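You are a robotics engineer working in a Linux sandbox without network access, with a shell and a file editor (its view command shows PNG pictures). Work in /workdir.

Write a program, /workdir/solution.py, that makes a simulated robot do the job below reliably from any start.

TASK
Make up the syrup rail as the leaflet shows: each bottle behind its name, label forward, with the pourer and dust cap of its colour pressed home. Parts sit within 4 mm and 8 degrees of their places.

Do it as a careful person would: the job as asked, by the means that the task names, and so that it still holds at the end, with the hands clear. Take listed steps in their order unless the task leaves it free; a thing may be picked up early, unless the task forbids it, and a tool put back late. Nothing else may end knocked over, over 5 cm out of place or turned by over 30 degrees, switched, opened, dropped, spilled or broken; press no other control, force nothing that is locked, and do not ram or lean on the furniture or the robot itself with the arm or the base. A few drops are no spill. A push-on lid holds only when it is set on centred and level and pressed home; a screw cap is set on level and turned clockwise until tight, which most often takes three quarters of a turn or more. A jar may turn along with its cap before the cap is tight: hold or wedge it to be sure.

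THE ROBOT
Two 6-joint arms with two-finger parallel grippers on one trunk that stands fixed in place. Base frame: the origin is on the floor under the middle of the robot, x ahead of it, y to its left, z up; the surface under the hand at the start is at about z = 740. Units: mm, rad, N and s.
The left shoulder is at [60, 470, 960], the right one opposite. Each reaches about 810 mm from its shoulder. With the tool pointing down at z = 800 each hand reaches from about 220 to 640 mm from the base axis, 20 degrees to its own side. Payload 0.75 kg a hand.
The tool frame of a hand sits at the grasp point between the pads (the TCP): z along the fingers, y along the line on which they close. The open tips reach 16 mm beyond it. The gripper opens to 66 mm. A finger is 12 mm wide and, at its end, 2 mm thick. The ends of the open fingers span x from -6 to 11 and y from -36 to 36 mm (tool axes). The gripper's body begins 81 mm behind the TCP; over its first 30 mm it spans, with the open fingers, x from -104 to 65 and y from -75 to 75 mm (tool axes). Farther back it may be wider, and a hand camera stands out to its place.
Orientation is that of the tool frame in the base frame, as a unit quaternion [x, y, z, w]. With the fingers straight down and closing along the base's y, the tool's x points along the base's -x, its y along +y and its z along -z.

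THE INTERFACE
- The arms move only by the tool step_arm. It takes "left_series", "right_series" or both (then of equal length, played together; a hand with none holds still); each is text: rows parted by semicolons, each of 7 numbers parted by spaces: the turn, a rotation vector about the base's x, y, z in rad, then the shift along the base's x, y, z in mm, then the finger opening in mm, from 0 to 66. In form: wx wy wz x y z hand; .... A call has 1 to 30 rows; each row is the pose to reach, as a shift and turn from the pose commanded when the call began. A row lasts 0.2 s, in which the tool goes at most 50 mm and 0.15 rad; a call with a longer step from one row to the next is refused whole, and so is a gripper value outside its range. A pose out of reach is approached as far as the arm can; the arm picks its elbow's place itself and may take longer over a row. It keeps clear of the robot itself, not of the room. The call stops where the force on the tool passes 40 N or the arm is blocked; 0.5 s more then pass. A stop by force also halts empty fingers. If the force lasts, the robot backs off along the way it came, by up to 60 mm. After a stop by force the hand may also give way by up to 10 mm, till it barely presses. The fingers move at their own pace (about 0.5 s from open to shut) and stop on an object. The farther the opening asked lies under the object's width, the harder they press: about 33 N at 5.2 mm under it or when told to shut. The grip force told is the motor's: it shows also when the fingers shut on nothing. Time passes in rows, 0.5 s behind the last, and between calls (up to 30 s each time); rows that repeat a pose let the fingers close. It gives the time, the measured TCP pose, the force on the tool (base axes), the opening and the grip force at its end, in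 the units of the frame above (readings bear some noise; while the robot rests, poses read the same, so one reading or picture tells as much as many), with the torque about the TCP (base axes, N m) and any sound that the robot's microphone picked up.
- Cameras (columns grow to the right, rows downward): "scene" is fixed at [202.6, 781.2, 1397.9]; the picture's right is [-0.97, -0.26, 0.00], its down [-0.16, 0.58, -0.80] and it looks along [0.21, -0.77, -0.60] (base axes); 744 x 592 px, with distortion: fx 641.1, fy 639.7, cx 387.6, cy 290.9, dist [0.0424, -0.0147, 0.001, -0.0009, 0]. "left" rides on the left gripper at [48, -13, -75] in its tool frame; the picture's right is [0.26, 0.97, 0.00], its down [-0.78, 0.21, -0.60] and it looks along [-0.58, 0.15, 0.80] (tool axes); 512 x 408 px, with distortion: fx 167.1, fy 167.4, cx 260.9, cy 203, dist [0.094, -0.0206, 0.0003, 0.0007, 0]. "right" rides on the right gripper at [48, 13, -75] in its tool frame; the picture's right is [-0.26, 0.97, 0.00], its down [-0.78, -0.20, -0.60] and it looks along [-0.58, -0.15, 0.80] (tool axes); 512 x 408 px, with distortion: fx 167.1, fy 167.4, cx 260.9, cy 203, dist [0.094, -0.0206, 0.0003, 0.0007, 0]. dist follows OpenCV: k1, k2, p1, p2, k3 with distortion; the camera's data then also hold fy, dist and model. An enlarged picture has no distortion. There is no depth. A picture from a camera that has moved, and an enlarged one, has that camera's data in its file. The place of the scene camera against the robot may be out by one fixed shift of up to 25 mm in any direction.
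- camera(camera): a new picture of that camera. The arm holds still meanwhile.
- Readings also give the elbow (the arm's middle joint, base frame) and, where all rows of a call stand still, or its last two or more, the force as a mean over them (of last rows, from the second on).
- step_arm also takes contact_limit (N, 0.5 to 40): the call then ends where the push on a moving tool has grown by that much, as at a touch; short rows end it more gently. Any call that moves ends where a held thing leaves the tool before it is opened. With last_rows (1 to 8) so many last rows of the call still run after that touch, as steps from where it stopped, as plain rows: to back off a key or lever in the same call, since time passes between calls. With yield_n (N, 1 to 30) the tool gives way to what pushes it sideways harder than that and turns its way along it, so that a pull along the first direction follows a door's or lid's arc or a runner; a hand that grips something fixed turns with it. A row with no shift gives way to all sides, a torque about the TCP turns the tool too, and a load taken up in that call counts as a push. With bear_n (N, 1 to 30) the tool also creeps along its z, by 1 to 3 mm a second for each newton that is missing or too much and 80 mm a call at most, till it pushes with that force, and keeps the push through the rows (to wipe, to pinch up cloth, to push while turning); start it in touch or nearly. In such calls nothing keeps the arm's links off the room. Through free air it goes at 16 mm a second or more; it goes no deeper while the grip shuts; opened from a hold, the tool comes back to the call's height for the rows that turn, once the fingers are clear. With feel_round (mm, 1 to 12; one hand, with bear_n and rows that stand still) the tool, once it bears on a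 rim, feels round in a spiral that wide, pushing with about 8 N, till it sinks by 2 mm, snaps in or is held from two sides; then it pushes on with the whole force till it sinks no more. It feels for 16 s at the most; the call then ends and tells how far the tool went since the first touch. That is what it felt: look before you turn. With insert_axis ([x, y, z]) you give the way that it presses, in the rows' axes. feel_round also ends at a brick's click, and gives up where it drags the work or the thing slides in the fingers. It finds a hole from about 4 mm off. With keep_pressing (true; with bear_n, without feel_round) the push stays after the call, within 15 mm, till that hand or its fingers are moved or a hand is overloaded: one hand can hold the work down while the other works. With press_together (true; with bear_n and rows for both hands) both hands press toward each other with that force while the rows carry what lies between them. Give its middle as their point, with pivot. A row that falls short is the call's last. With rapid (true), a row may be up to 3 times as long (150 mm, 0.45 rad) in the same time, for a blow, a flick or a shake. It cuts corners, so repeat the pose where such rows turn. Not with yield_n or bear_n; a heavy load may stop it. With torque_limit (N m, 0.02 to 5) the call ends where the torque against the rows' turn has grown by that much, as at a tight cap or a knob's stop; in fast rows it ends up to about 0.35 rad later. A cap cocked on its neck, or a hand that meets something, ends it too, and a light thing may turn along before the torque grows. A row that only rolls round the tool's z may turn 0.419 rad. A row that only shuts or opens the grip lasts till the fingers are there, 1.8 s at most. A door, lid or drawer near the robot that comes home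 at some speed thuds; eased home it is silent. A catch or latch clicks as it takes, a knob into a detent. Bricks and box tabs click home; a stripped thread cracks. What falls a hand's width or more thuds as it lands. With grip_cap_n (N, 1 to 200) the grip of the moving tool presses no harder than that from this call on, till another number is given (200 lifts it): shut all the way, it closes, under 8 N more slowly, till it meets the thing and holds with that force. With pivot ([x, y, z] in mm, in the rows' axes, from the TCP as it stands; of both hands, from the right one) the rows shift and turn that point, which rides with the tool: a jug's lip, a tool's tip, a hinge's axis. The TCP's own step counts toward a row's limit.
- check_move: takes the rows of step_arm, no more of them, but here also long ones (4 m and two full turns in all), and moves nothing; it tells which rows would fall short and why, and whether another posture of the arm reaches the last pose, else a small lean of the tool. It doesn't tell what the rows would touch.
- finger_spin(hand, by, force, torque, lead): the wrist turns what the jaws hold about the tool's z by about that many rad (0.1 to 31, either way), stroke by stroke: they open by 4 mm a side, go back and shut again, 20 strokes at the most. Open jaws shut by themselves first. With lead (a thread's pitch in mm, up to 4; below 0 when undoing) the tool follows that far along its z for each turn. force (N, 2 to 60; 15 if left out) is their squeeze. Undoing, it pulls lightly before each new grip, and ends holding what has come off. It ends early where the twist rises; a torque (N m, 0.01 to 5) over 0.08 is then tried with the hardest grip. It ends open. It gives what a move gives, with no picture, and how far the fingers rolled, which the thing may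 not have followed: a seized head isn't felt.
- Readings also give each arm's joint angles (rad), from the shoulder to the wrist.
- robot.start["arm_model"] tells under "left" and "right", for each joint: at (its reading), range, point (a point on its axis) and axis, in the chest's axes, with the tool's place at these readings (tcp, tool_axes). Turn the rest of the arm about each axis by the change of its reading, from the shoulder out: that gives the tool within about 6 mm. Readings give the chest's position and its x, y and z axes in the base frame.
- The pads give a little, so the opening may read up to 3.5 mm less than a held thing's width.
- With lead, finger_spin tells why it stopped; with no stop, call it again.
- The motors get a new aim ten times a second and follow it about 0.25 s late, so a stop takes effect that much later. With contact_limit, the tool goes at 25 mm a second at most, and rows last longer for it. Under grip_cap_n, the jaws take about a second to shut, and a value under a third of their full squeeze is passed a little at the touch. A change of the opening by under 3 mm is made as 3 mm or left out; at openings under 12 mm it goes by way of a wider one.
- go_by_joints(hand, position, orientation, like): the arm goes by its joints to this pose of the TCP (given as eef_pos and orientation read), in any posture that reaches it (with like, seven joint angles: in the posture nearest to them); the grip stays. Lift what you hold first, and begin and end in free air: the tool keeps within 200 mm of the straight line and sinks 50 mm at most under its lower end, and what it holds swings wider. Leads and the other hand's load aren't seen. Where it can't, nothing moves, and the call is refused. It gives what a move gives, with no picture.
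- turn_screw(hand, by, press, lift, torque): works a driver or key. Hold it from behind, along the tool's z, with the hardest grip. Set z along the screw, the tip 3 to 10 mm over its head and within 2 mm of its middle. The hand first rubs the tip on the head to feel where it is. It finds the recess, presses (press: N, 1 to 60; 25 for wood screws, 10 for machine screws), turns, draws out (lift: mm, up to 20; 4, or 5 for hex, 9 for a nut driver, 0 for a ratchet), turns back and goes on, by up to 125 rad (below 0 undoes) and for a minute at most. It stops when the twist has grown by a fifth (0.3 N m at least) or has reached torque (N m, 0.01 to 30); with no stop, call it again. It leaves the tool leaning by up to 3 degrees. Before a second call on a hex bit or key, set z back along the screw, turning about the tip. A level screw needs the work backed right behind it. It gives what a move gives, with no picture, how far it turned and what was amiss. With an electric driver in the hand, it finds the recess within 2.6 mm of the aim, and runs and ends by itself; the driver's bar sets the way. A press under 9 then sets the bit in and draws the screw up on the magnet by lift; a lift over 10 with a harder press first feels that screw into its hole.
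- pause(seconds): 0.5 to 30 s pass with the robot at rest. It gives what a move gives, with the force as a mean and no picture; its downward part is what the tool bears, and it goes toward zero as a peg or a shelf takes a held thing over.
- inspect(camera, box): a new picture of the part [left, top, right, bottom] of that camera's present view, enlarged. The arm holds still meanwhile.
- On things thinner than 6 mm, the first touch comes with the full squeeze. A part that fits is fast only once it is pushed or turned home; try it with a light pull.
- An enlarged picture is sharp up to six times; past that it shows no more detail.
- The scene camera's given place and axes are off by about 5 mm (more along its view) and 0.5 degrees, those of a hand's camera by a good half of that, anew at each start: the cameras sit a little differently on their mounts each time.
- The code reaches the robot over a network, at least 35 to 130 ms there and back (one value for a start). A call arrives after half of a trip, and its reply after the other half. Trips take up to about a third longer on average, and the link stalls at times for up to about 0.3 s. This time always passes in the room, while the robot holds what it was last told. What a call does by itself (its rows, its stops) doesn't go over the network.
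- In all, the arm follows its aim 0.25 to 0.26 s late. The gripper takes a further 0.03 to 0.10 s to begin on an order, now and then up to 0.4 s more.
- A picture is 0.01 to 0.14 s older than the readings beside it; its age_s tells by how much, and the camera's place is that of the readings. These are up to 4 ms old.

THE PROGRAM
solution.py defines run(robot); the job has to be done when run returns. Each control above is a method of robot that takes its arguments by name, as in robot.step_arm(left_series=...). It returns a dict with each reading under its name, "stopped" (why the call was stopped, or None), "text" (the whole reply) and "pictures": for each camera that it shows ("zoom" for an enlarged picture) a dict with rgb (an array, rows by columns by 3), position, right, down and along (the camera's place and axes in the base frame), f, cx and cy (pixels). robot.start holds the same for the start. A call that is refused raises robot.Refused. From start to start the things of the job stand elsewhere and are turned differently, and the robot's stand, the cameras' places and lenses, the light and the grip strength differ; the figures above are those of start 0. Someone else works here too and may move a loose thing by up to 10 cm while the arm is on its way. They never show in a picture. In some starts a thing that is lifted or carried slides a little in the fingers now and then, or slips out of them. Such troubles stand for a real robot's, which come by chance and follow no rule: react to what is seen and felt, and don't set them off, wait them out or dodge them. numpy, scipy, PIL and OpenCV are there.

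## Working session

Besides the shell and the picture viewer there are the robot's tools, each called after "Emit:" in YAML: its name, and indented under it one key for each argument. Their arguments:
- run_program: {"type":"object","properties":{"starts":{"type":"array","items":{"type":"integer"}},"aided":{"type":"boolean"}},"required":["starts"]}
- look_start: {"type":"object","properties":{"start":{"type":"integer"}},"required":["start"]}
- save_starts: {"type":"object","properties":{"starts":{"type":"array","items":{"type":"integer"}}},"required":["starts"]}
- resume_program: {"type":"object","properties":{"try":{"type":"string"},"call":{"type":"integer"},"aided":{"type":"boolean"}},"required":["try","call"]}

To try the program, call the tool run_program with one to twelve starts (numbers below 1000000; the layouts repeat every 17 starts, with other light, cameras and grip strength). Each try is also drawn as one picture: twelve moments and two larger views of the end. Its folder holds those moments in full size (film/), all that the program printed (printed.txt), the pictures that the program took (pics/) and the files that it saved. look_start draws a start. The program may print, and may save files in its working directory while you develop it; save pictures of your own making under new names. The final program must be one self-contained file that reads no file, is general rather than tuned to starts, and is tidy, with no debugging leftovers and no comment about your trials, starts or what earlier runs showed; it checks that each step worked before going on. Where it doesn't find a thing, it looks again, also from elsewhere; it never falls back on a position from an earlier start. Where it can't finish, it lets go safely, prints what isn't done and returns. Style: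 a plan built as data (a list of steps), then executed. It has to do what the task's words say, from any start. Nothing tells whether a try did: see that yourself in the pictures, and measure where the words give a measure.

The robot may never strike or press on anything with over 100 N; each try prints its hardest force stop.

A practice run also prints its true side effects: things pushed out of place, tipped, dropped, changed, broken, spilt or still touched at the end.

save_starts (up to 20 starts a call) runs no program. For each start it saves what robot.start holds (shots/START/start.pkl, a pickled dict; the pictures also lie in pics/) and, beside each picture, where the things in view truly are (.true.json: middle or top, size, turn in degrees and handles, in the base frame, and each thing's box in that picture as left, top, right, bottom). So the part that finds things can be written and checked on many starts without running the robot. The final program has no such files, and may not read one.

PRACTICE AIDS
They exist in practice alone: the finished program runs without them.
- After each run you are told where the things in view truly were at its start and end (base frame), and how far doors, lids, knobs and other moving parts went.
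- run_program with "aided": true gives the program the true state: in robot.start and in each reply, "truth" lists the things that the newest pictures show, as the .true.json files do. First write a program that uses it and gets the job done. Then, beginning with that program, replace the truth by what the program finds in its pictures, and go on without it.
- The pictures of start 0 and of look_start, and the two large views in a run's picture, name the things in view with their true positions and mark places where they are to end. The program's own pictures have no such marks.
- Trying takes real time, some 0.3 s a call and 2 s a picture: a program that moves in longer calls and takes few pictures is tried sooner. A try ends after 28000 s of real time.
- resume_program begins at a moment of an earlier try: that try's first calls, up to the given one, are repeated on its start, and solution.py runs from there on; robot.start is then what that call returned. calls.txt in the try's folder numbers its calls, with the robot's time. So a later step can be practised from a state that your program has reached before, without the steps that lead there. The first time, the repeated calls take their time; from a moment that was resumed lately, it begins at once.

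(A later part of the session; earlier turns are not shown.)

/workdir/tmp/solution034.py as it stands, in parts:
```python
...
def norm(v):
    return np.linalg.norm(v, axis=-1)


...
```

Emit:
run_program:
  starts: [66,67,68,69,70,71,72,73,74,75,76,77]
  aided: false

```text
start 66: the program ran to its end; ended at 1180 s after 648 calls; force stops 0; side effects: none; picture: runs/034_start66/film.png
truly, at the start (base frame, mm): bottle rail middle [534.0, -141.0, 756.0], turned -105.0 degrees; mint bottle middle [560.0, -474.0, 810.0], turned -68.0 degrees; honey bottle middle [559.0, 159.0, 810.0], turned 60.0 degrees; berry bottle middle [697.0, -380.0, 810.0], turned 110.0 degrees; violet bottle middle [531.0, 265.0, 810.0], turned 7.0 degrees; orgeat bottle middle [466.0, 142.0, 810.0], turned -41.0 degrees; green pourer middle [364.0, -298.0, 779.0], turned -91.0 degrees; green dust cap middle [410.0, 20.0, 748.0], turned 135.0 degrees; yellow pourer middle [367.0, -148.0, 779.0], turned -91.0 degrees; yellow dust cap middle [381.0, 184.0, 756.0], turned -101.0 degrees; red pourer middle [364.0, -348.0, 779.0], turned -91.0 degrees; red dust cap middle [367.0, -83.0, 756.0], turned -117.0 degrees; purple pourer middle [366.0, -198.0, 779.0], turned -91.0 degrees; purple dust cap middle [340.0, 113.0, 756.0], turned -100.0 degrees; blue pourer middle [365.0, -248.0, 779.0], turned -91.0 degrees; blue dust cap middle [411.0, -41.0, 756.0], turned -53.0 degrees
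truly, at the end (base frame, mm): bottle rail middle [534.0, -141.0, 756.0], turned -105.0 degrees; mint bottle middle [571.0, 1.0, 820.0], turned -103.0 degrees; honey bottle middle [554.0, -69.0, 820.0], turned -104.0 degrees; berry bottle middle [535.0, -141.0, 820.0], turned -103.0 degrees; violet bottle middle [516.0, -214.0, 820.0], turned -105.0 degrees; orgeat bottle middle [498.0, -284.0, 820.0], turned -104.0 degrees; green pourer middle [571.0, 1.0, 904.0], turned -14.0 degrees; green dust cap middle [571.0, 1.0, 926.0], turned 100.0 degrees; yellow pourer middle [554.0, -69.0, 904.0], turned 18.0 degrees; yellow dust cap middle [554.0, -69.0, 926.0], turned -9.0 degrees; red pourer middle [535.0, -141.0, 904.0], turned -134.0 degrees; red dust cap middle [535.0, -141.0, 926.0], turned -131.0 degrees; purple pourer middle [516.0, -214.0, 904.0], turned -135.0 degrees; purple dust cap middle [516.0, -214.0, 926.0], turned -130.0 degrees; blue pourer middle [498.0, -284.0, 904.0], turned -149.0 degrees; blue dust cap middle [498.0, -284.0, 926.0], turned -83.0 degrees
Done: find the rail and measure the arms
Done: stand each bottle behind its name
Done: press the pourers into the bottles
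Done: press the dust caps onto the pourers
Done: look the rail over
Done: take the hands clear

start 67: the program ran to its end; ended at 1136 s after 616 calls; force stops 0; side effects: none; picture: runs/034_start67/film.png
truly, at the start (base frame, mm): bottle rail middle [458.0, -50.0, 756.0], turned -80.0 degrees; mint bottle middle [434.0, -306.0, 810.0], turned -157.0 degrees; honey bottle middle [632.0, 170.0, 810.0], turned -152.0 degrees; berry bottle middle [521.0, -339.0, 810.0], turned -127.0 degrees; violet bottle middle [463.0, 334.0, 810.0], turned -78.0 degrees; orgeat bottle middle [401.0, 214.0, 810.0], turned -146.0 degrees; green pourer middle [338.0, -301.0, 779.0], turned -90.0 degrees; green dust cap middle [286.0, 148.0, 756.0], turned -94.0 degrees; yellow pourer middle [338.0, -151.0, 779.0], turned -90.0 degrees; yellow dust cap middle [280.0, 280.0, 756.0], turned -56.0 degrees; red pourer middle [338.0, -351.0, 779.0], turned -90.0 degrees; red dust cap middle [282.0, -7.0, 756.0], turned -92.0 degrees; purple pourer middle [338.0, -201.0, 779.0], turned -90.0 degrees; purple dust cap middle [359.0, 287.0, 748.0], turned 117.0 degrees; blue pourer middle [338.0, -251.0, 779.0], turned -90.0 degrees; blue dust cap middle [330.0, 31.0, 748.0], turned -164.0 degrees
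truly, at the end (base frame, mm): bottle rail middle [458.0, -50.0, 756.0], turned -80.0 degrees; mint bottle middle [431.0, 95.0, 820.0], turned -78.0 degrees; honey bottle middle [444.0, 22.0, 820.0], turned -79.0 degrees; berry bottle middle [457.0, -50.0, 820.0], turned -79.0 degrees; violet bottle middle [471.0, -123.0, 820.0], turned -80.0 degrees; orgeat bottle middle [484.0, -196.0, 820.0], turned -82.0 degrees; green pourer middle [431.0, 95.0, 904.0], turned 11.0 degrees; green dust cap middle [431.0, 95.0, 926.0], turned -83.0 degrees; yellow pourer middle [444.0, 22.0, 904.0], turned 41.0 degrees; yellow dust cap middle [444.0, 22.0, 926.0], turned 45.0 degrees; red pourer middle [457.0, -50.0, 904.0], turned -109.0 degrees; red dust cap middle [457.0, -50.0, 926.0], turned -126.0 degrees; purple pourer middle [471.0, -123.0, 904.0], turned -125.0 degrees; purple dust cap middle [471.0, -123.0, 926.0], turned 162.0 degrees; blue pourer middle [484.0, -196.0, 904.0], turned -110.0 degrees; blue dust cap middle [484.0, -196.0, 926.0], turned -83.0 degrees
Done: find the rail and measure the arms
Done: stand each bottle behind its name
Done: press the pourers into the bottles
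Done: press the dust caps onto the pourers
Done: look the rail over
Done: take the hands clear

start 68: the program ran to its end; ended at 1217 s after 645 calls; force stops 0; side effects: none; picture: runs/034_start68/film.png
truly, at the start (base frame, mm): bottle rail middle [503.0, 85.0, 756.0], turned -95.0 degrees; mint bottle middle [489.0, -303.0, 810.0], turned 22.0 degrees; honey bottle middle [581.0, 351.0, 810.0], turned -153.0 degrees; berry bottle middle [626.0, -230.0, 810.0], turned -98.0 degrees; violet bottle middle [474.0, 462.0, 810.0], turned -86.0 degrees; orgeat bottle middle [454.0, 326.0, 810.0], turned 103.0 degrees; green pourer middle [340.0, -170.0, 779.0], turned -91.0 degrees; green dust cap middle [366.0, 260.0, 756.0], turned -95.0 degrees; yellow pourer middle [343.0, -20.0, 779.0], turned -91.0 degrees; yellow dust cap middle [325.0, 330.0, 756.0], turned -94.0 degrees; red pourer middle [339.0, -220.0, 779.0], turned -91.0 degrees; red dust cap middle [390.0, 52.0, 748.0], turned 13.0 degrees; purple pourer middle [342.0, -70.0, 779.0], turned -91.0 degrees; purple dust cap middle [383.0, 298.0, 756.0], turned -94.0 degrees; blue pourer middle [341.0, -120.0, 779.0], turned -91.0 degrees; blue dust cap middle [344.0, 200.0, 756.0], turned -88.0 degrees
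truly, at the end (base frame, mm): bottle rail middle [503.0, 85.0, 756.0], turned -95.0 degrees; mint bottle middle [515.0, 233.0, 820.0], turned -95.0 degrees; honey bottle middle [510.0, 158.0, 820.0], turned -95.0 degrees; berry bottle middle [504.0, 85.0, 820.0], turned -96.0 degrees; violet bottle middle [497.0, 10.0, 820.0], turned -95.0 degrees; orgeat bottle middle [491.0, -62.0, 820.0], turned -96.0 degrees; green pourer middle [515.0, 233.0, 904.0], turned -79.0 degrees; green dust cap middle [515.0, 233.0, 926.0], turned -9.0 degrees; yellow pourer middle [510.0, 158.0, 904.0], turned -65.0 degrees; yellow dust cap middle [510.0, 158.0, 926.0], turned -173.0 degrees; red pourer middle [504.0, 85.0, 904.0], turned 144.0 degrees; red dust cap middle [504.0, 85.0, 926.0], turned 162.0 degrees; purple pourer middle [497.0, 10.0, 904.0], turned -80.0 degrees; purple dust cap middle [497.0, 10.0, 926.0], turned 7.0 degrees; blue pourer middle [491.0, -62.0, 904.0], turned 26.0 degrees; blue dust cap middle [491.0, -62.0, 926.0], turned 147.0 degrees
Done: find the rail and measure the arms
Done: stand each bottle behind its name
Done: press the pourers into the bottles
Done: press the dust caps onto the pourers
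Done: look the rail over
Done: take the hands clear

start 69: the program ran to its end; ended at 1332 s after 730 calls; force stops 0; side effects: none; picture: runs/034_start69/film.png
truly, at the start (base frame, mm): bottle rail middle [572.0, -42.0, 756.0], turned -76.0 degrees; mint bottle middle [664.0, -423.0, 810.0], turned -43.0 degrees; honey bottle middle [693.0, 209.0, 810.0], turned -144.0 degrees; berry bottle middle [529.0, -310.0, 810.0], turned -130.0 degrees; violet bottle middle [582.0, 288.0, 810.0], turned -111.0 degrees; orgeat bottle middle [575.0, 205.0, 810.0], turned -91.0 degrees; green pourer middle [407.0, -295.0, 779.0], turned -90.0 degrees; green dust cap middle [517.0, 198.0, 756.0], turned -67.0 degrees; yellow pourer middle [404.0, -69.0, 753.0], turned -132.0 degrees; yellow dust cap middle [470.0, 307.0, 756.0], turned -63.0 degrees; red pourer middle [407.0, -345.0, 779.0], turned -90.0 degrees; red dust cap middle [380.0, 12.0, 748.0], turned -156.0 degrees; purple pourer middle [406.0, -195.0, 779.0], turned -90.0 degrees; purple dust cap middle [446.0, 239.0, 756.0], turned -89.0 degrees; blue pourer middle [407.0, -245.0, 779.0], turned -90.0 degrees; blue dust cap middle [436.0, 110.0, 756.0], turned -111.0 degrees
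truly, at the end (base frame, mm): bottle rail middle [571.0, -42.0, 756.0], turned -76.0 degrees; mint bottle middle [535.0, 102.0, 820.0], turned -77.0 degrees; honey bottle middle [553.0, 30.0, 820.0], turned -76.0 degrees; berry bottle middle [572.0, -42.0, 820.0], turned -72.0 degrees; violet bottle middle [590.0, -114.0, 820.0], turned -77.0 degrees; orgeat bottle middle [607.0, -185.0, 820.0], turned -76.0 degrees; green pourer middle [535.0, 102.0, 904.0], turned 31.0 degrees; green dust cap middle [535.0, 102.0, 926.0], turned -37.0 degrees; yellow pourer middle [553.0, 30.0, 904.0], turned -151.0 degrees; yellow dust cap middle [553.0, 30.0, 926.0], turned 41.0 degrees; red pourer middle [572.0, -42.0, 904.0], turned -161.0 degrees; red dust cap middle [572.0, -42.0, 926.0], turned -175.0 degrees; purple pourer middle [590.0, -114.0, 904.0], turned 28.0 degrees; purple dust cap middle [590.0, -114.0, 926.0], turned -115.0 degrees; blue pourer middle [607.0, -185.0, 904.0], turned 29.0 degrees; blue dust cap middle [607.0, -185.0, 926.0], turned -129.0 degrees
Done: find the rail and measure the arms
Done: stand each bottle behind its name
Done: press the pourers into the bottles
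Done: press the dust caps onto the pourers
Done: look the rail over
Done: take the hands clear

start 70: the program ran to its end; ended at 1222 s after 658 calls; force stops 0; side effects: none; picture: runs/034_start70/film.png
truly, at the start (base frame, mm): bottle rail middle [538.0, -28.0, 756.0], turned -85.0 degrees; mint bottle middle [454.0, -421.0, 810.0], turned -11.0 degrees; honey bottle middle [595.0, 218.0, 810.0], turned -39.0 degrees; berry bottle middle [672.0, -301.0, 810.0], turned -125.0 degrees; violet bottle middle [433.0, 332.0, 810.0], turned -90.0 degrees; orgeat bottle middle [501.0, 254.0, 810.0], turned -4.0 degrees; green pourer middle [389.0, -235.0, 779.0], turned -95.0 degrees; green dust cap middle [449.0, 80.0, 756.0], turned -93.0 degrees; yellow pourer middle [402.0, -85.0, 779.0], turned -95.0 degrees; yellow dust cap middle [407.0, 279.0, 756.0], turned -83.0 degrees; red pourer middle [384.0, -284.0, 779.0], turned -95.0 degrees; red dust cap middle [429.0, -3.0, 756.0], turned -89.0 degrees; purple pourer middle [398.0, -135.0, 779.0], turned -95.0 degrees; purple dust cap middle [428.0, 210.0, 748.0], turned -111.0 degrees; blue pourer middle [393.0, -185.0, 779.0], turned -95.0 degrees; blue dust cap middle [438.0, 137.0, 756.0], turned -124.0 degrees
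truly, at the end (base frame, mm): bottle rail middle [538.0, -28.0, 756.0], turned -85.0 degrees; mint bottle middle [527.0, 119.0, 820.0], turned -85.0 degrees; honey bottle middle [532.0, 45.0, 820.0], turned -85.0 degrees; berry bottle middle [538.0, -28.0, 820.0], turned -87.0 degrees; violet bottle middle [545.0, -101.0, 820.0], turned -84.0 degrees; orgeat bottle middle [551.0, -175.0, 820.0], turned -86.0 degrees; green pourer middle [527.0, 119.0, 904.0], turned -54.0 degrees; green dust cap middle [527.0, 119.0, 926.0], turned -133.0 degrees; yellow pourer middle [532.0, 45.0, 904.0], turned -69.0 degrees; yellow dust cap middle [532.0, 45.0, 926.0], turned 11.0 degrees; red pourer middle [538.0, -28.0, 904.0], turned 154.0 degrees; red dust cap middle [538.0, -28.0, 926.0], turned -55.0 degrees; purple pourer middle [545.0, -101.0, 904.0], turned 170.0 degrees; purple dust cap middle [545.0, -101.0, 926.0], turned 151.0 degrees; blue pourer middle [551.0, -175.0, 904.0], turned -131.0 degrees; blue dust cap middle [551.0, -175.0, 926.0], turned -103.0 degrees
Done: find the rail and measure the arms
Done: stand each bottle behind its name
Done: press the pourers into the bottles
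Done: press the dust caps onto the pourers
Done: look the rail over
Done: take the hands clear

start 71: the program ran to its end; ended at 1283 s after 675 calls; force stops 0; side effects: none; picture: runs/034_start71/film.png
truly, at the start (base frame, mm): bottle rail middle [549.0, 3.0, 756.0], turned -94.0 degrees; mint bottle middle [477.0, -353.0, 810.0], turned -68.0 degrees; honey bottle middle [598.0, 260.0, 810.0], turned -125.0 degrees; berry bottle middle [667.0, -221.0, 810.0], turned -165.0 degrees; violet bottle middle [602.0, 369.0, 810.0], turned -78.0 degrees; orgeat bottle middle [500.0, 307.0, 810.0], turned -103.0 degrees; green pourer middle [428.0, -206.0, 779.0], turned -88.0 degrees; green dust cap middle [463.0, 158.0, 756.0], turned -128.0 degrees; yellow pourer middle [421.0, -56.0, 779.0], turned -88.0 degrees; yellow dust cap middle [479.0, 247.0, 756.0], turned -113.0 degrees; red pourer middle [430.0, -256.0, 779.0], turned -88.0 degrees; red dust cap middle [400.0, 15.0, 748.0], turned -134.0 degrees; purple pourer middle [423.0, -106.0, 779.0], turned -88.0 degrees; purple dust cap middle [429.0, 262.0, 748.0], turned 114.0 degrees; blue pourer middle [426.0, -156.0, 779.0], turned -88.0 degrees; blue dust cap middle [369.0, 141.0, 756.0], turned -86.0 degrees
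truly, at the end (base frame, mm): bottle rail middle [550.0, 2.0, 756.0], turned -94.0 degrees; mint bottle middle [560.0, 149.0, 820.0], turned -94.0 degrees; honey bottle middle [555.0, 75.0, 820.0], turned -96.0 degrees; berry bottle middle [550.0, 3.0, 820.0], turned -93.0 degrees; violet bottle middle [545.0, -71.0, 820.0], turned -93.0 degrees; orgeat bottle middle [540.0, -145.0, 820.0], turned -95.0 degrees; green pourer middle [560.0, 149.0, 904.0], turned -49.0 degrees; green dust cap middle [560.0, 149.0, 926.0], turned -163.0 degrees; yellow pourer middle [555.0, 75.0, 904.0], turned -64.0 degrees; yellow dust cap middle [555.0, 75.0, 926.0], turned -177.0 degrees; red pourer middle [550.0, 3.0, 904.0], turned -168.0 degrees; red dust cap middle [550.0, 3.0, 926.0], turned -166.0 degrees; purple pourer middle [545.0, -71.0, 904.0], turned -155.0 degrees; purple dust cap middle [545.0, -71.0, 926.0], turned 141.0 degrees; blue pourer middle [540.0, -145.0, 904.0], turned -124.0 degrees; blue dust cap middle [540.0, -145.0, 926.0], turned -121.0 degrees
Done: find the rail and measure the arms
Done: stand each bottle behind its name
Done: press the pourers into the bottles
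Done: press the dust caps onto the pourers
Done: look the rail over
Done: take the hands clear

start 72: the program ran to its end; ended at 1260 s after 672 calls; force stops 0; side effects: none; picture: runs/034_start72/film.png
truly, at the start (base frame, mm): bottle rail middle [504.0, -25.0, 756.0], turned -104.0 degrees; mint bottle middle [469.0, -435.0, 810.0], turned -133.0 degrees; honey bottle middle [679.0, 207.0, 810.0], turned -129.0 degrees; berry bottle middle [525.0, -338.0, 810.0], turned -104.0 degrees; violet bottle middle [618.0, 321.0, 810.0], turned -53.0 degrees; orgeat bottle middle [458.0, 254.0, 810.0], turned 122.0 degrees; green pourer middle [373.0, -270.0, 779.0], turned -93.0 degrees; green dust cap middle [327.0, 123.0, 756.0], turned -66.0 degrees; yellow pourer middle [380.0, -120.0, 779.0], turned -93.0 degrees; yellow dust cap middle [395.0, 260.0, 756.0], turned -119.0 degrees; red pourer middle [370.0, -320.0, 779.0], turned -93.0 degrees; red dust cap middle [380.0, 20.0, 748.0], turned -115.0 degrees; purple pourer middle [378.0, -170.0, 779.0], turned -93.0 degrees; purple dust cap middle [392.0, 181.0, 756.0], turned -84.0 degrees; blue pourer middle [375.0, -220.0, 779.0], turned -93.0 degrees; blue dust cap middle [387.0, 113.0, 756.0], turned -108.0 degrees
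truly, at the end (base frame, mm): bottle rail middle [505.0, -25.0, 756.0], turned -104.0 degrees; mint bottle middle [541.0, 119.0, 820.0], turned -104.0 degrees; honey bottle middle [523.0, 46.0, 820.0], turned -105.0 degrees; berry bottle middle [505.0, -25.0, 820.0], turned -104.0 degrees; violet bottle middle [486.0, -97.0, 820.0], turned -105.0 degrees; orgeat bottle middle [469.0, -169.0, 820.0], turned -104.0 degrees; green pourer middle [541.0, 119.0, 904.0], turned 92.0 degrees; green dust cap middle [541.0, 119.0, 926.0], turned 10.0 degrees; red dust cap middle [505.0, -25.0, 926.0], turned 97.0 degrees; purple pourer middle [486.0, -97.0, 904.0], turned -106.0 degrees; purple dust cap middle [486.0, -97.0, 926.0], turned -9.0 degrees; blue pourer middle [469.0, -169.0, 904.0], turned -136.0 degrees; blue dust cap middle [469.0, -169.0, 926.0], turned -169.0 degrees; rubber seal middle [405.0, 765.0, 755.0], turned -90.0 degrees; pourer block middle [374.0, -220.0, 749.0], turned -94.0 degrees
Done: find the rail and measure the arms
Done: stand each bottle behind its name
Done: press the pourers into the bottles
Trouble: the red dust cap is not where it was.
Done: press the dust caps onto the pourers
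Done: look the rail over
Done: take the hands clear

start 73: the program ran to its end; ended at 1201 s after 648 calls; force stops 0; side effects: none; picture: runs/034_start73/film.png
truly, at the start (base frame, mm): bottle rail middle [486.0, 63.0, 756.0], turned -93.0 degrees; mint bottle middle [476.0, -306.0, 810.0], turned 14.0 degrees; honey bottle middle [588.0, 360.0, 810.0], turned -153.0 degrees; berry bottle middle [653.0, -214.0, 810.0], turned -146.0 degrees; violet bottle middle [396.0, 436.0, 810.0], turned -63.0 degrees; orgeat bottle middle [509.0, 308.0, 810.0], turned -96.0 degrees; green pourer middle [377.0, -76.0, 779.0], turned -90.0 degrees; green dust cap middle [411.0, 342.0, 748.0], turned -172.0 degrees; yellow pourer middle [378.0, 74.0, 779.0], turned -90.0 degrees; yellow dust cap middle [477.0, 394.0, 748.0], turned 28.0 degrees; red pourer middle [377.0, -126.0, 779.0], turned -90.0 degrees; red dust cap middle [348.0, 150.0, 756.0], turned -91.0 degrees; purple pourer middle [378.0, 24.0, 779.0], turned -90.0 degrees; purple dust cap middle [339.0, 288.0, 756.0], turned -118.0 degrees; blue pourer middle [378.0, -26.0, 779.0], turned -90.0 degrees; blue dust cap middle [406.0, 248.0, 748.0], turned -58.0 degrees
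truly, at the end (base frame, mm): bottle rail middle [486.0, 63.0, 756.0], turned -93.0 degrees; mint bottle middle [494.0, 210.0, 820.0], turned -93.0 degrees; honey bottle middle [490.0, 136.0, 820.0], turned -94.0 degrees; berry bottle middle [486.0, 63.0, 820.0], turned -94.0 degrees; violet bottle middle [482.0, -11.0, 820.0], turned -95.0 degrees; orgeat bottle middle [479.0, -85.0, 820.0], turned -93.0 degrees; green pourer middle [494.0, 210.0, 904.0], turned -62.0 degrees; green dust cap middle [494.0, 210.0, 926.0], turned 76.0 degrees; yellow pourer middle [490.0, 136.0, 904.0], turned -63.0 degrees; yellow dust cap middle [490.0, 136.0, 926.0], turned -151.0 degrees; red pourer middle [486.0, 63.0, 904.0], turned -34.0 degrees; red dust cap middle [486.0, 63.0, 926.0], turned -95.0 degrees; purple pourer middle [482.0, -11.0, 904.0], turned -63.0 degrees; purple dust cap middle [482.0, -11.0, 926.0], turned -31.0 degrees; blue pourer middle [479.0, -85.0, 904.0], turned -124.0 degrees; blue dust cap middle [479.0, -85.0, 926.0], turned 131.0 degrees
Done: find the rail and measure the arms
Done: stand each bottle behind its name
Done: press the pourers into the bottles
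Done: press the dust caps onto the pourers
Done: look the rail over
Done: take the hands clear

start 74: the program ran to its end; ended at 1232 s after 649 calls; force stops 0; side effects: none; picture: runs/034_start74/film.png
truly, at the start (base frame, mm): bottle rail middle [531.0, 25.0, 756.0], turned -91.0 degrees; mint bottle middle [598.0, -368.0, 810.0], turned -22.0 degrees; honey bottle middle [642.0, 211.0, 810.0], turned -135.0 degrees; berry bottle middle [462.0, -306.0, 810.0], turned -116.0 degrees; violet bottle middle [552.0, 290.0, 810.0], turned -61.0 degrees; orgeat bottle middle [436.0, 318.0, 810.0], turned -92.0 degrees; green pourer middle [371.0, -143.0, 779.0], turned -79.0 degrees; green dust cap middle [334.0, 193.0, 748.0], turned -138.0 degrees; yellow pourer middle [342.0, 4.0, 779.0], turned -79.0 degrees; yellow dust cap middle [330.0, 323.0, 756.0], turned -124.0 degrees; red pourer middle [381.0, -192.0, 779.0], turned -79.0 degrees; red dust cap middle [332.0, 93.0, 748.0], turned 170.0 degrees; purple pourer middle [352.0, -45.0, 779.0], turned -79.0 degrees; purple dust cap middle [377.0, 257.0, 748.0], turned -148.0 degrees; blue pourer middle [362.0, -94.0, 779.0], turned -79.0 degrees; blue dust cap middle [378.0, 103.0, 756.0], turned -65.0 degrees
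truly, at the end (base frame, mm): bottle rail middle [531.0, 25.0, 756.0], turned -91.0 degrees; mint bottle middle [534.0, 173.0, 820.0], turned -92.0 degrees; honey bottle middle [532.0, 99.0, 820.0], turned -91.0 degrees; berry bottle middle [531.0, 24.0, 820.0], turned -91.0 degrees; violet bottle middle [529.0, -49.0, 820.0], turned -94.0 degrees; orgeat bottle middle [529.0, -124.0, 820.0], turned -91.0 degrees; green pourer middle [534.0, 173.0, 904.0], turned -17.0 degrees; green dust cap middle [534.0, 173.0, 926.0], turned -148.0 degrees; yellow pourer middle [532.0, 99.0, 904.0], turned -60.0 degrees; yellow dust cap middle [532.0, 99.0, 926.0], turned 99.0 degrees; red pourer middle [531.0, 24.0, 904.0], turned -2.0 degrees; red dust cap middle [531.0, 24.0, 926.0], turned -179.0 degrees; purple pourer middle [529.0, -49.0, 904.0], turned -3.0 degrees; purple dust cap middle [529.0, -49.0, 926.0], turned 159.0 degrees; blue pourer middle [529.0, -124.0, 904.0], turned -135.0 degrees; blue dust cap middle [529.0, -124.0, 926.0], turned -80.0 degrees
Done: find the rail and measure the arms
Done: stand each bottle behind its name
Done: press the pourers into the bottles
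Done: press the dust caps onto the pourers
Done: look the rail over
Done: take the hands clear

start 75: the program ran to its end; ended at 1533 s after 822 calls; force stops 0; side effects: none; picture: runs/034_start75/film.png
truly, at the start (base frame, mm): bottle rail middle [522.0, -15.0, 756.0], turned -81.0 degrees; mint bottle middle [478.0, -378.0, 810.0], turned -57.0 degrees; honey bottle middle [565.0, 242.0, 810.0], turned -149.0 degrees; berry bottle middle [696.0, -268.0, 810.0], turned -95.0 degrees; violet bottle middle [552.0, 345.0, 810.0], turned -146.0 degrees; orgeat bottle middle [457.0, 245.0, 810.0], turned -92.0 degrees; green pourer middle [389.0, -295.0, 779.0], turned -92.0 degrees; green dust cap middle [410.0, 163.0, 748.0], turned 6.0 degrees; yellow pourer middle [395.0, -145.0, 779.0], turned -92.0 degrees; yellow dust cap middle [338.0, 250.0, 756.0], turned -74.0 degrees; red pourer middle [387.0, -345.0, 779.0], turned -92.0 degrees; red dust cap middle [393.0, -43.0, 748.0], turned -98.0 degrees; purple pourer middle [393.0, -195.0, 779.0], turned -92.0 degrees; purple dust cap middle [395.0, 245.0, 756.0], turned -111.0 degrees; blue pourer middle [391.0, -245.0, 779.0], turned -92.0 degrees; blue dust cap middle [355.0, 4.0, 756.0], turned -75.0 degrees
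truly, at the end (base frame, mm): bottle rail middle [522.0, -15.0, 756.0], turned -81.0 degrees; mint bottle middle [498.0, 131.0, 820.0], turned -81.0 degrees; honey bottle middle [511.0, 58.0, 820.0], turned -87.0 degrees; berry bottle middle [521.0, -16.0, 820.0], turned -79.0 degrees; violet bottle middle [533.0, -88.0, 820.0], turned -80.0 degrees; orgeat bottle middle [545.0, -162.0, 820.0], turned -82.0 degrees; green pourer middle [498.0, 131.0, 904.0], turned 26.0 degrees; green dust cap middle [498.0, 131.0, 926.0], turned 88.0 degrees; yellow pourer middle [511.0, 58.0, 904.0], turned -30.0 degrees; yellow dust cap middle [511.0, 58.0, 926.0], turned 168.0 degrees; red pourer middle [521.0, -16.0, 904.0], turned 159.0 degrees; red dust cap middle [521.0, -16.0, 926.0], turned 177.0 degrees; purple pourer middle [533.0, -88.0, 904.0], turned 40.0 degrees; purple dust cap middle [533.0, -88.0, 926.0], turned -16.0 degrees; blue pourer middle [545.0, -162.0, 904.0], turned -128.0 degrees; blue dust cap middle [545.0, -162.0, 926.0], turned -97.0 degrees
Done: find the rail and measure the arms
Done: stand each bottle behind its name
Trying another place, because the yellow pourer does not go into its place.
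Done: press the pourers into the bottles
Done: press the dust caps onto the pourers
Done: look the rail over
Done: take the hands clear

start 76: the program ran to its end; ended at 1219 s after 669 calls; force stops 0; side effects: none; picture: runs/034_start76/film.png
truly, at the start (base frame, mm): bottle rail middle [516.0, -143.0, 756.0], turned -87.0 degrees; mint bottle middle [523.0, -475.0, 810.0], turned -85.0 degrees; honey bottle middle [688.0, 113.0, 810.0], turned -97.0 degrees; berry bottle middle [616.0, -424.0, 810.0], turned -36.0 degrees; violet bottle middle [567.0, 236.0, 810.0], turned -78.0 degrees; orgeat bottle middle [606.0, 123.0, 810.0], turned -72.0 degrees; green pourer middle [411.0, -398.0, 779.0], turned -84.0 degrees; green dust cap middle [498.0, 109.0, 748.0], turned 45.0 degrees; yellow pourer middle [396.0, -248.0, 779.0], turned -84.0 degrees; yellow dust cap middle [466.0, 184.0, 748.0], turned 33.0 degrees; red pourer middle [416.0, -447.0, 779.0], turned -84.0 degrees; red dust cap middle [375.0, -72.0, 756.0], turned -78.0 degrees; purple pourer middle [401.0, -298.0, 779.0], turned -84.0 degrees; purple dust cap middle [437.0, 105.0, 756.0], turned -79.0 degrees; blue pourer middle [406.0, -348.0, 779.0], turned -84.0 degrees; blue dust cap middle [433.0, -127.0, 756.0], turned -71.0 degrees
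truly, at the end (base frame, mm): bottle rail middle [516.0, -143.0, 756.0], turned -87.0 degrees; mint bottle middle [509.0, 5.0, 820.0], turned -87.0 degrees; honey bottle middle [513.0, -69.0, 820.0], turned -89.0 degrees; berry bottle middle [517.0, -142.0, 820.0], turned -88.0 degrees; violet bottle middle [519.0, -217.0, 820.0], turned -86.0 degrees; orgeat bottle middle [524.0, -290.0, 820.0], turned -88.0 degrees; green pourer middle [509.0, 5.0, 904.0], turned 20.0 degrees; green dust cap middle [509.0, 5.0, 926.0], turned 86.0 degrees; yellow pourer middle [513.0, -69.0, 904.0], turned 48.0 degrees; yellow dust cap middle [513.0, -69.0, 926.0], turned 155.0 degrees; red pourer middle [517.0, -142.0, 904.0], turned -101.0 degrees; red dust cap middle [517.0, -142.0, 926.0], turned -91.0 degrees; purple pourer middle [519.0, -217.0, 904.0], turned -130.0 degrees; purple dust cap middle [519.0, -217.0, 926.0], turned -122.0 degrees; blue pourer middle [524.0, -290.0, 904.0], turned 34.0 degrees; blue dust cap middle [524.0, -290.0, 926.0], turned -56.0 degrees
Done: find the rail and measure the arms
Trouble: the right arm stopped: stopped in row 5 (right hand): the held thing left the tool; the commanded pose is now the measured one.
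Done: stand each bottle behind its name
Done: press the pourers into the bottles
Done: press the dust caps onto the pourers
Done: look the rail over
Done: take the hands clear

start 77: the program ran to its end; ended at 1330 s after 706 calls; force stops 0; side effects: none; picture: runs/034_start77/film.png
truly, at the start (base frame, mm): bottle rail middle [591.0, -102.0, 756.0], turned -94.0 degrees; mint bottle middle [580.0, -443.0, 810.0], turned 143.0 degrees; honey bottle middle [582.0, 164.0, 810.0], turned -38.0 degrees; berry bottle middle [656.0, -352.0, 810.0], turned -130.0 degrees; violet bottle middle [569.0, 256.0, 810.0], turned 77.0 degrees; orgeat bottle middle [494.0, 80.0, 810.0], turned 171.0 degrees; green pourer middle [445.0, -261.0, 779.0], turned -108.0 degrees; green dust cap middle [459.0, 1.0, 748.0], turned -59.0 degrees; yellow pourer middle [491.0, -118.0, 779.0], turned -108.0 degrees; yellow dust cap middle [456.0, 265.0, 756.0], turned -74.0 degrees; red pourer middle [430.0, -308.0, 779.0], turned -108.0 degrees; red dust cap middle [405.0, -48.0, 748.0], turned -174.0 degrees; purple pourer middle [475.0, -165.0, 779.0], turned -108.0 degrees; purple dust cap middle [401.0, 190.0, 756.0], turned -102.0 degrees; blue pourer middle [460.0, -213.0, 779.0], turned -108.0 degrees; blue dust cap middle [451.0, -46.0, 756.0], turned -79.0 degrees
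truly, at the end (base frame, mm): bottle rail middle [592.0, -102.0, 756.0], turned -94.0 degrees; mint bottle middle [601.0, 46.0, 820.0], turned -94.0 degrees; honey bottle middle [596.0, -28.0, 820.0], turned -94.0 degrees; berry bottle middle [592.0, -102.0, 820.0], turned -93.0 degrees; violet bottle middle [587.0, -177.0, 820.0], turned -95.0 degrees; orgeat bottle middle [583.0, -249.0, 820.0], turned -93.0 degrees; green pourer middle [601.0, 46.0, 904.0], turned -19.0 degrees; green dust cap middle [601.0, 46.0, 926.0], turned -171.0 degrees; yellow pourer middle [596.0, -28.0, 904.0], turned -79.0 degrees; yellow dust cap middle [596.0, -28.0, 926.0], turned -4.0 degrees; red pourer middle [592.0, -102.0, 904.0], turned 148.0 degrees; red dust cap middle [592.0, -102.0, 926.0], turned 175.0 degrees; purple pourer middle [587.0, -177.0, 904.0], turned -155.0 degrees; purple dust cap middle [587.0, -177.0, 926.0], turned -137.0 degrees; blue pourer middle [583.0, -249.0, 904.0], turned -138.0 degrees; blue dust cap middle [583.0, -249.0, 926.0], turned -81.0 degrees
Done: find the rail and measure the arms
Done: stand each bottle behind its name
Done: press the pourers into the bottles
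Done: press the dust caps onto the pourers
Done: look the rail over
Done: take the hands clear
```

View /workdir/runs/034_start72/film.png

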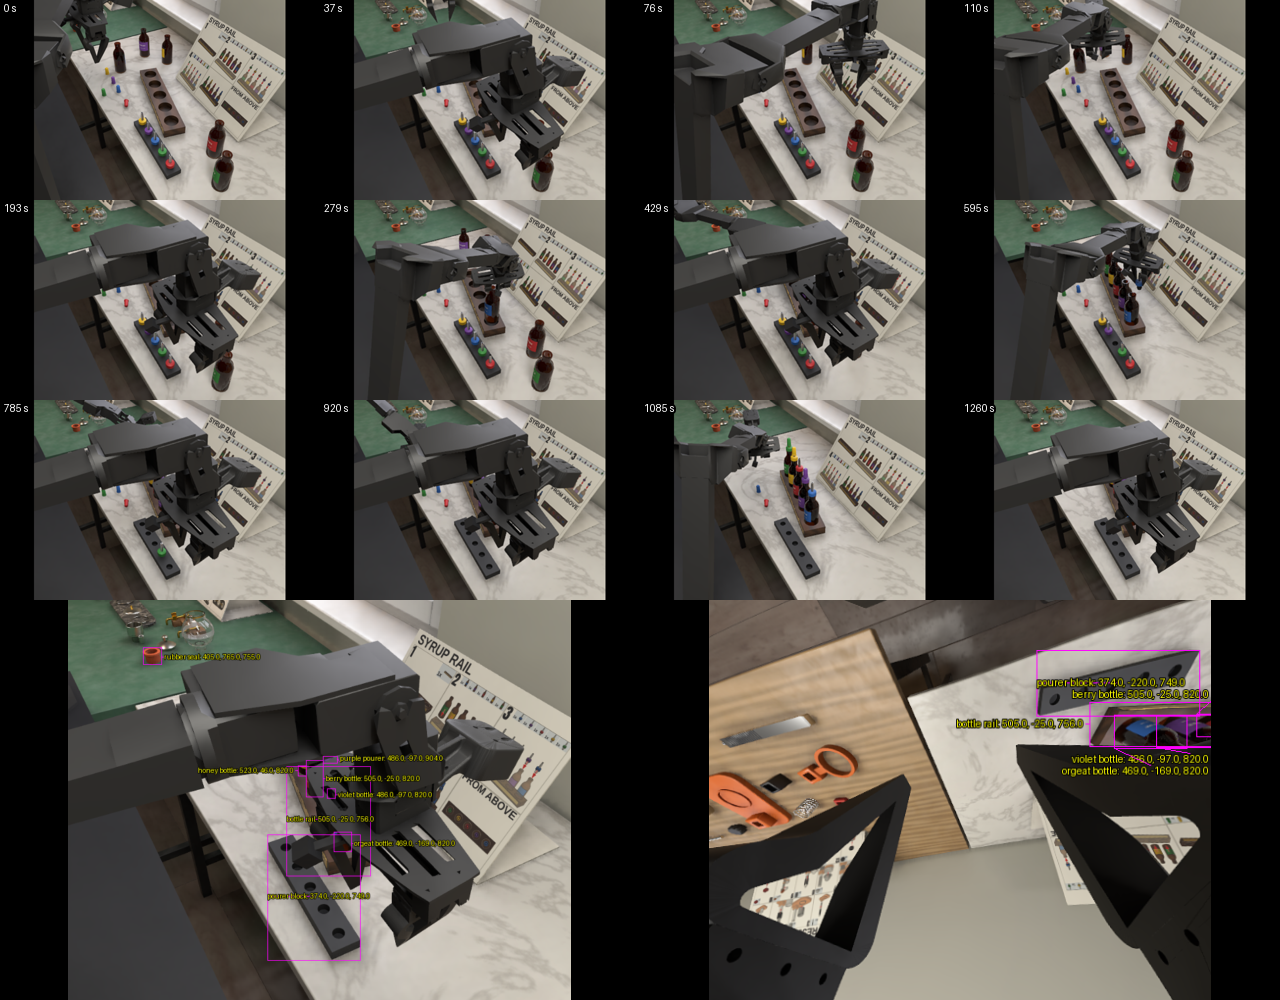

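```bash
cd /workdir; ls runs/034_start72 runs/034_start72/film; sed -n 1,40p dev/verdict.py; for s in 72 75 76; do echo == $s; cat runs/034_start$s/printed.txt; done
```

```text
runs/034_start72:
calls.txt
film
film.png
pics
printed.txt
solution.py

runs/034_start72/film:
00_0s.png
01_37s.png
02_76s.png
03_110s.png
04_193s.png
05_279s.png
06_429s.png
07_595s.png
08_785s.png
09_920s.png
10_1085s.png
11_1260s.png
import sys,glob,pickle,re,os,numpy as np
N=dict(green='mint',yellow='honey',red='berry',purple='violet',blue='orgeat')
for d in sorted(glob.glob(f'/workdir/runs/{sys.argv[1]}_start*'),key=lambda d:int(d.split('start')[1])):
    out=[d.split('/')[-1]]
    if os.path.exists(d+'/keep.pkl'):
        T=pickle.load(open(d+'/keep.pkl','rb'))[0]
        if T:
            r=T['bottle rail']; a=np.radians(r['yaw']); e=np.array([np.cos(a),np.sin(a),0]); ys=[]; bad=[]
            for k,(c,n) in enumerate(N.items()):
                p=np.array(r['centre'])+e*74*(k-2)
                for name,z in((n+' bottle',820),(c+' pourer',904),(c+' dust cap',926)):
                    m=np.linalg.norm(np.array(T[name]['centre'])-[p[0],p[1],z])
                    if m>2.5: bad.append(f'{name}:{m:.0f}')
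                ys.append(round((T[n+' bottle']['yaw']-r['yaw']+180)%360-180))
            out+=['yaw',ys,'BAD' if bad else 'ok',*bad[:3]]
    L=open(d+'/log.txt').read()
    ent=[float(x) for x in re.findall(r' enter \[ *\S+ +\S+ +(\S+) *\]',L)]
    out+=['snaps',len(re.findall("REPLY.*snap",L)),'legs',L.count(' LEG '),'enterfail',sum(x>-3.5 for x in ent),'slid',L.count('SLID'),'gone',L.count(' gone '),'trouble',L.count('TROUBLE'),re.findall(r'(\d+) END real (\d+)',L)]
    print(*out)
== 72
Done: find the rail and measure the arms
Done: stand each bottle behind its name
Done: press the pourers into the bottles
Trouble: the red dust cap is not where it was.
Done: press the dust caps onto the pourers
Done: look the rail over
Done: take the hands clear
== 75
Done: find the rail and measure the arms
Done: stand each bottle behind its name
Trying another place, because the yellow pourer does not go into its place.
Done: press the pourers into the bottles
Done: press the dust caps onto the pourers
Done: look the rail over
Done: take the hands clear
== 76
Done: find the rail and measure the arms
Trouble: the right arm stopped: stopped in row 5 (right hand): the held thing left the tool; the commanded pose is now the measured one.
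Done: stand each bottle behind its name
Done: press the pourers into the bottles
Done: press the dust caps onto the pourers
Done: look the rail over
Done: take the hands clear
```

```bash
cd /workdir && ls runs/034_start72/pics | grep png | tail -22; tail -5 runs/034_start72/calls.txt | cut -c1-200; python3 - <<'E'
import glob,cv2,numpy as np
f=sorted(glob.glob('runs/034_start72/pics/*.png'))[-16:]
ims=[cv2.resize(cv2.imread(x),(384,306)) for x in f]
for i,x in zip(ims,f): cv2.putText(i,x.split('/')[-1],(4,16),0,0.5,(0,255,255),1)
cv2.imwrite('tmp/end72.png',np.vstack([np.hstack(ims[k:k+4]) for k in range(0,16,4)]))
E
```

```text
682_zoom.png
689_zoom.png
692_zoom.png
693_zoom.png
696_zoom.png
697_zoom.png
708_zoom.png
710_zoom.png
711_zoom.png
712_zoom.png
714_zoom.png
715_zoom.png
716_zoom.png
718_zoom.png
719_zoom.png
720_zoom.png
722_zoom.png
723_zoom.png
724_zoom.png
726_zoom.png
727_zoom.png
728_zoom.png
668 1252.8 s step_arm
669 1252.9 s inspect
670 1253.2 s inspect
671 1253.5 s inspect
672 1260.2 s step_arm
```

View /workdir/tmp/end72.png

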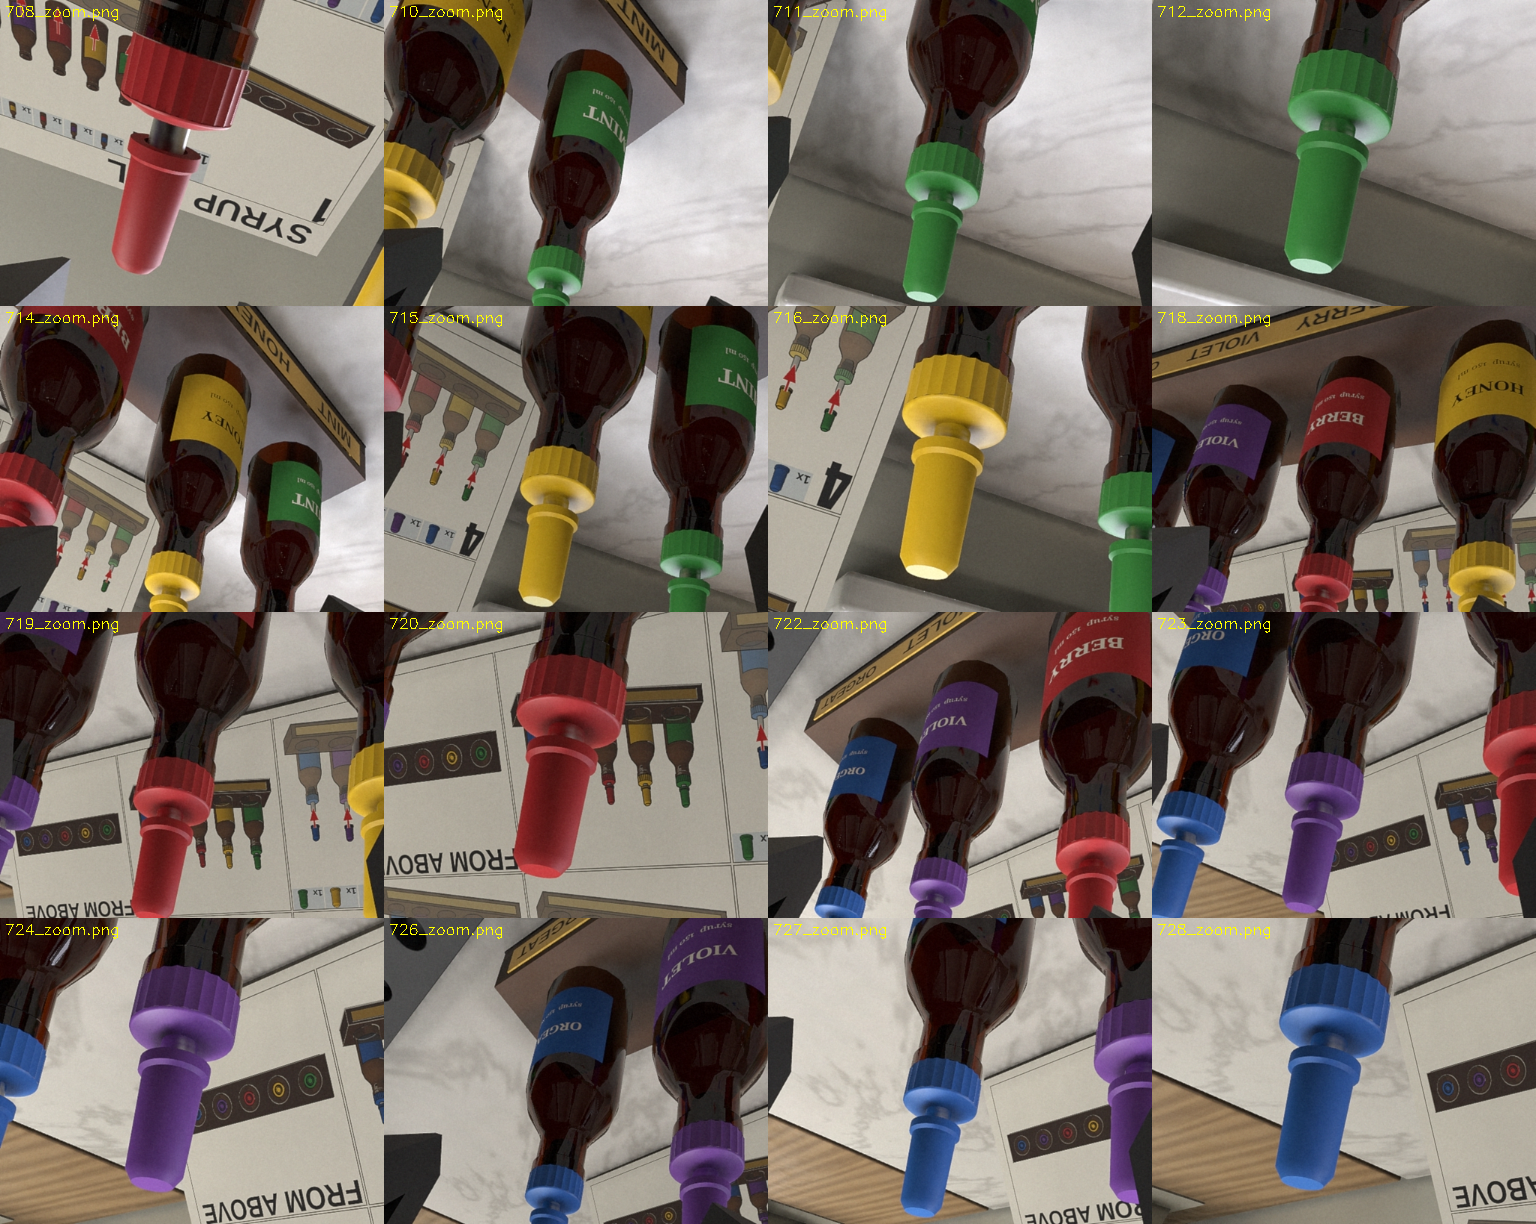

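```bash
cd /workdir && cat > tmp/meas34.py <<'E'
import numpy as np
D={66:((534,-141,-105),[(571,1,-103),(554,-69,-104),(535,-141,-103),(516,-214,-105),(498,-284,-104)]),
67:((458,-50,-80),[(431,95,-78),(444,22,-79),(457,-50,-79),(471,-123,-80),(484,-196,-82)]),
68:((503,85,-95),[(515,233,-95),(510,158,-95),(504,85,-96),(497,10,-95),(491,-62,-96)]),
69:((571,-42,-76),[(535,102,-77),(553,30,-76),(572,-42,-72),(590,-114,-77),(607,-185,-76)]),
70:((538,-28,-85),[(527,119,-85),(532,45,-85),(538,-28,-87),(545,-101,-84),(551,-175,-86)]),
71:((550,2,-94),[(560,149,-94),(555,75,-96),(550,3,-93),(545,-71,-93),(540,-145,-95)]),
72:((505,-25,-104),[(541,119,-104),(523,46,-105),(505,-25,-104),(486,-97,-105),(469,-169,-104)]),
73:((486,63,-93),[(494,210,-93),(490,136,-94),(486,63,-94),(482,-11,-95),(479,-85,-93)]),
74:((531,25,-91),[(534,173,-92),(532,99,-91),(531,24,-91),(529,-49,-94),(529,-124,-91)]),
75:((522,-15,-81),[(498,131,-81),(511,58,-87),(521,-16,-79),(533,-88,-80),(545,-162,-82)]),
76:((516,-143,-87),[(509,5,-87),(513,-69,-89),(517,-142,-88),(519,-217,-86),(524,-290,-88)]),
77:((592,-102,-94),[(601,46,-94),(596,-28,-94),(592,-102,-93),(587,-177,-95),(583,-249,-93)])}
for s,((x,y,a),B) in D.items():
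    e=np.array([np.cos(np.radians(a)),np.sin(np.radians(a))])
    print(s,[round(float(np.linalg.norm(np.array(b[:2])-[x,y]-e*74*(k-2))),1) for k,b in enumerate(B)],[b[2]-a for b in B])
E
python3 tmp/meas34.py; head -3 runs/034_start75/calls.txt; ls runs/034_start75/pics | wc -l; grep -v -E "step_arm$|inspect$|camera$" runs/034_start76/calls.txt | head
```

```text
66 [1.6, 1.0, 1.0, 1.9, 2.3] [2, 1, 2, 0, 1]
67 [1.5, 1.4, 1.0, 0.2, 0.4] [2, 1, 1, 0, -2]
68 [1.1, 0.9, 1.0, 1.4, 1.0] [0, 0, -1, 0, -1]
69 [0.4, 0.2, 1.0, 1.1, 0.6] [-1, 0, 4, -1, 0]
70 [1.9, 0.8, 0.0, 0.9, 0.4] [0, 0, -2, 1, -1]
71 [0.7, 0.8, 1.0, 0.8, 0.7] [0, -2, 1, 1, -1]
72 [0.4, 0.8, 0.0, 1.1, 0.4] [0, -1, 0, -1, 0]
73 [0.8, 0.9, 0.0, 0.2, 0.8] [0, -1, -1, -2, 0]
74 [0.4, 0.3, 1.0, 0.7, 1.2] [-1, 0, 0, -3, 0]
75 [0.9, 0.6, 1.4, 0.6, 0.8] [0, -6, 2, 1, -1]
76 [0.8, 0.9, 1.4, 0.9, 0.8] [0, -2, -1, 1, -1]
77 [1.4, 1.2, 0.0, 1.2, 1.5] [0, 0, 1, -1, 1]
1 4.8 s step_arm
2 8.7 s step_arm
3 13.2 s step_arm
526
```

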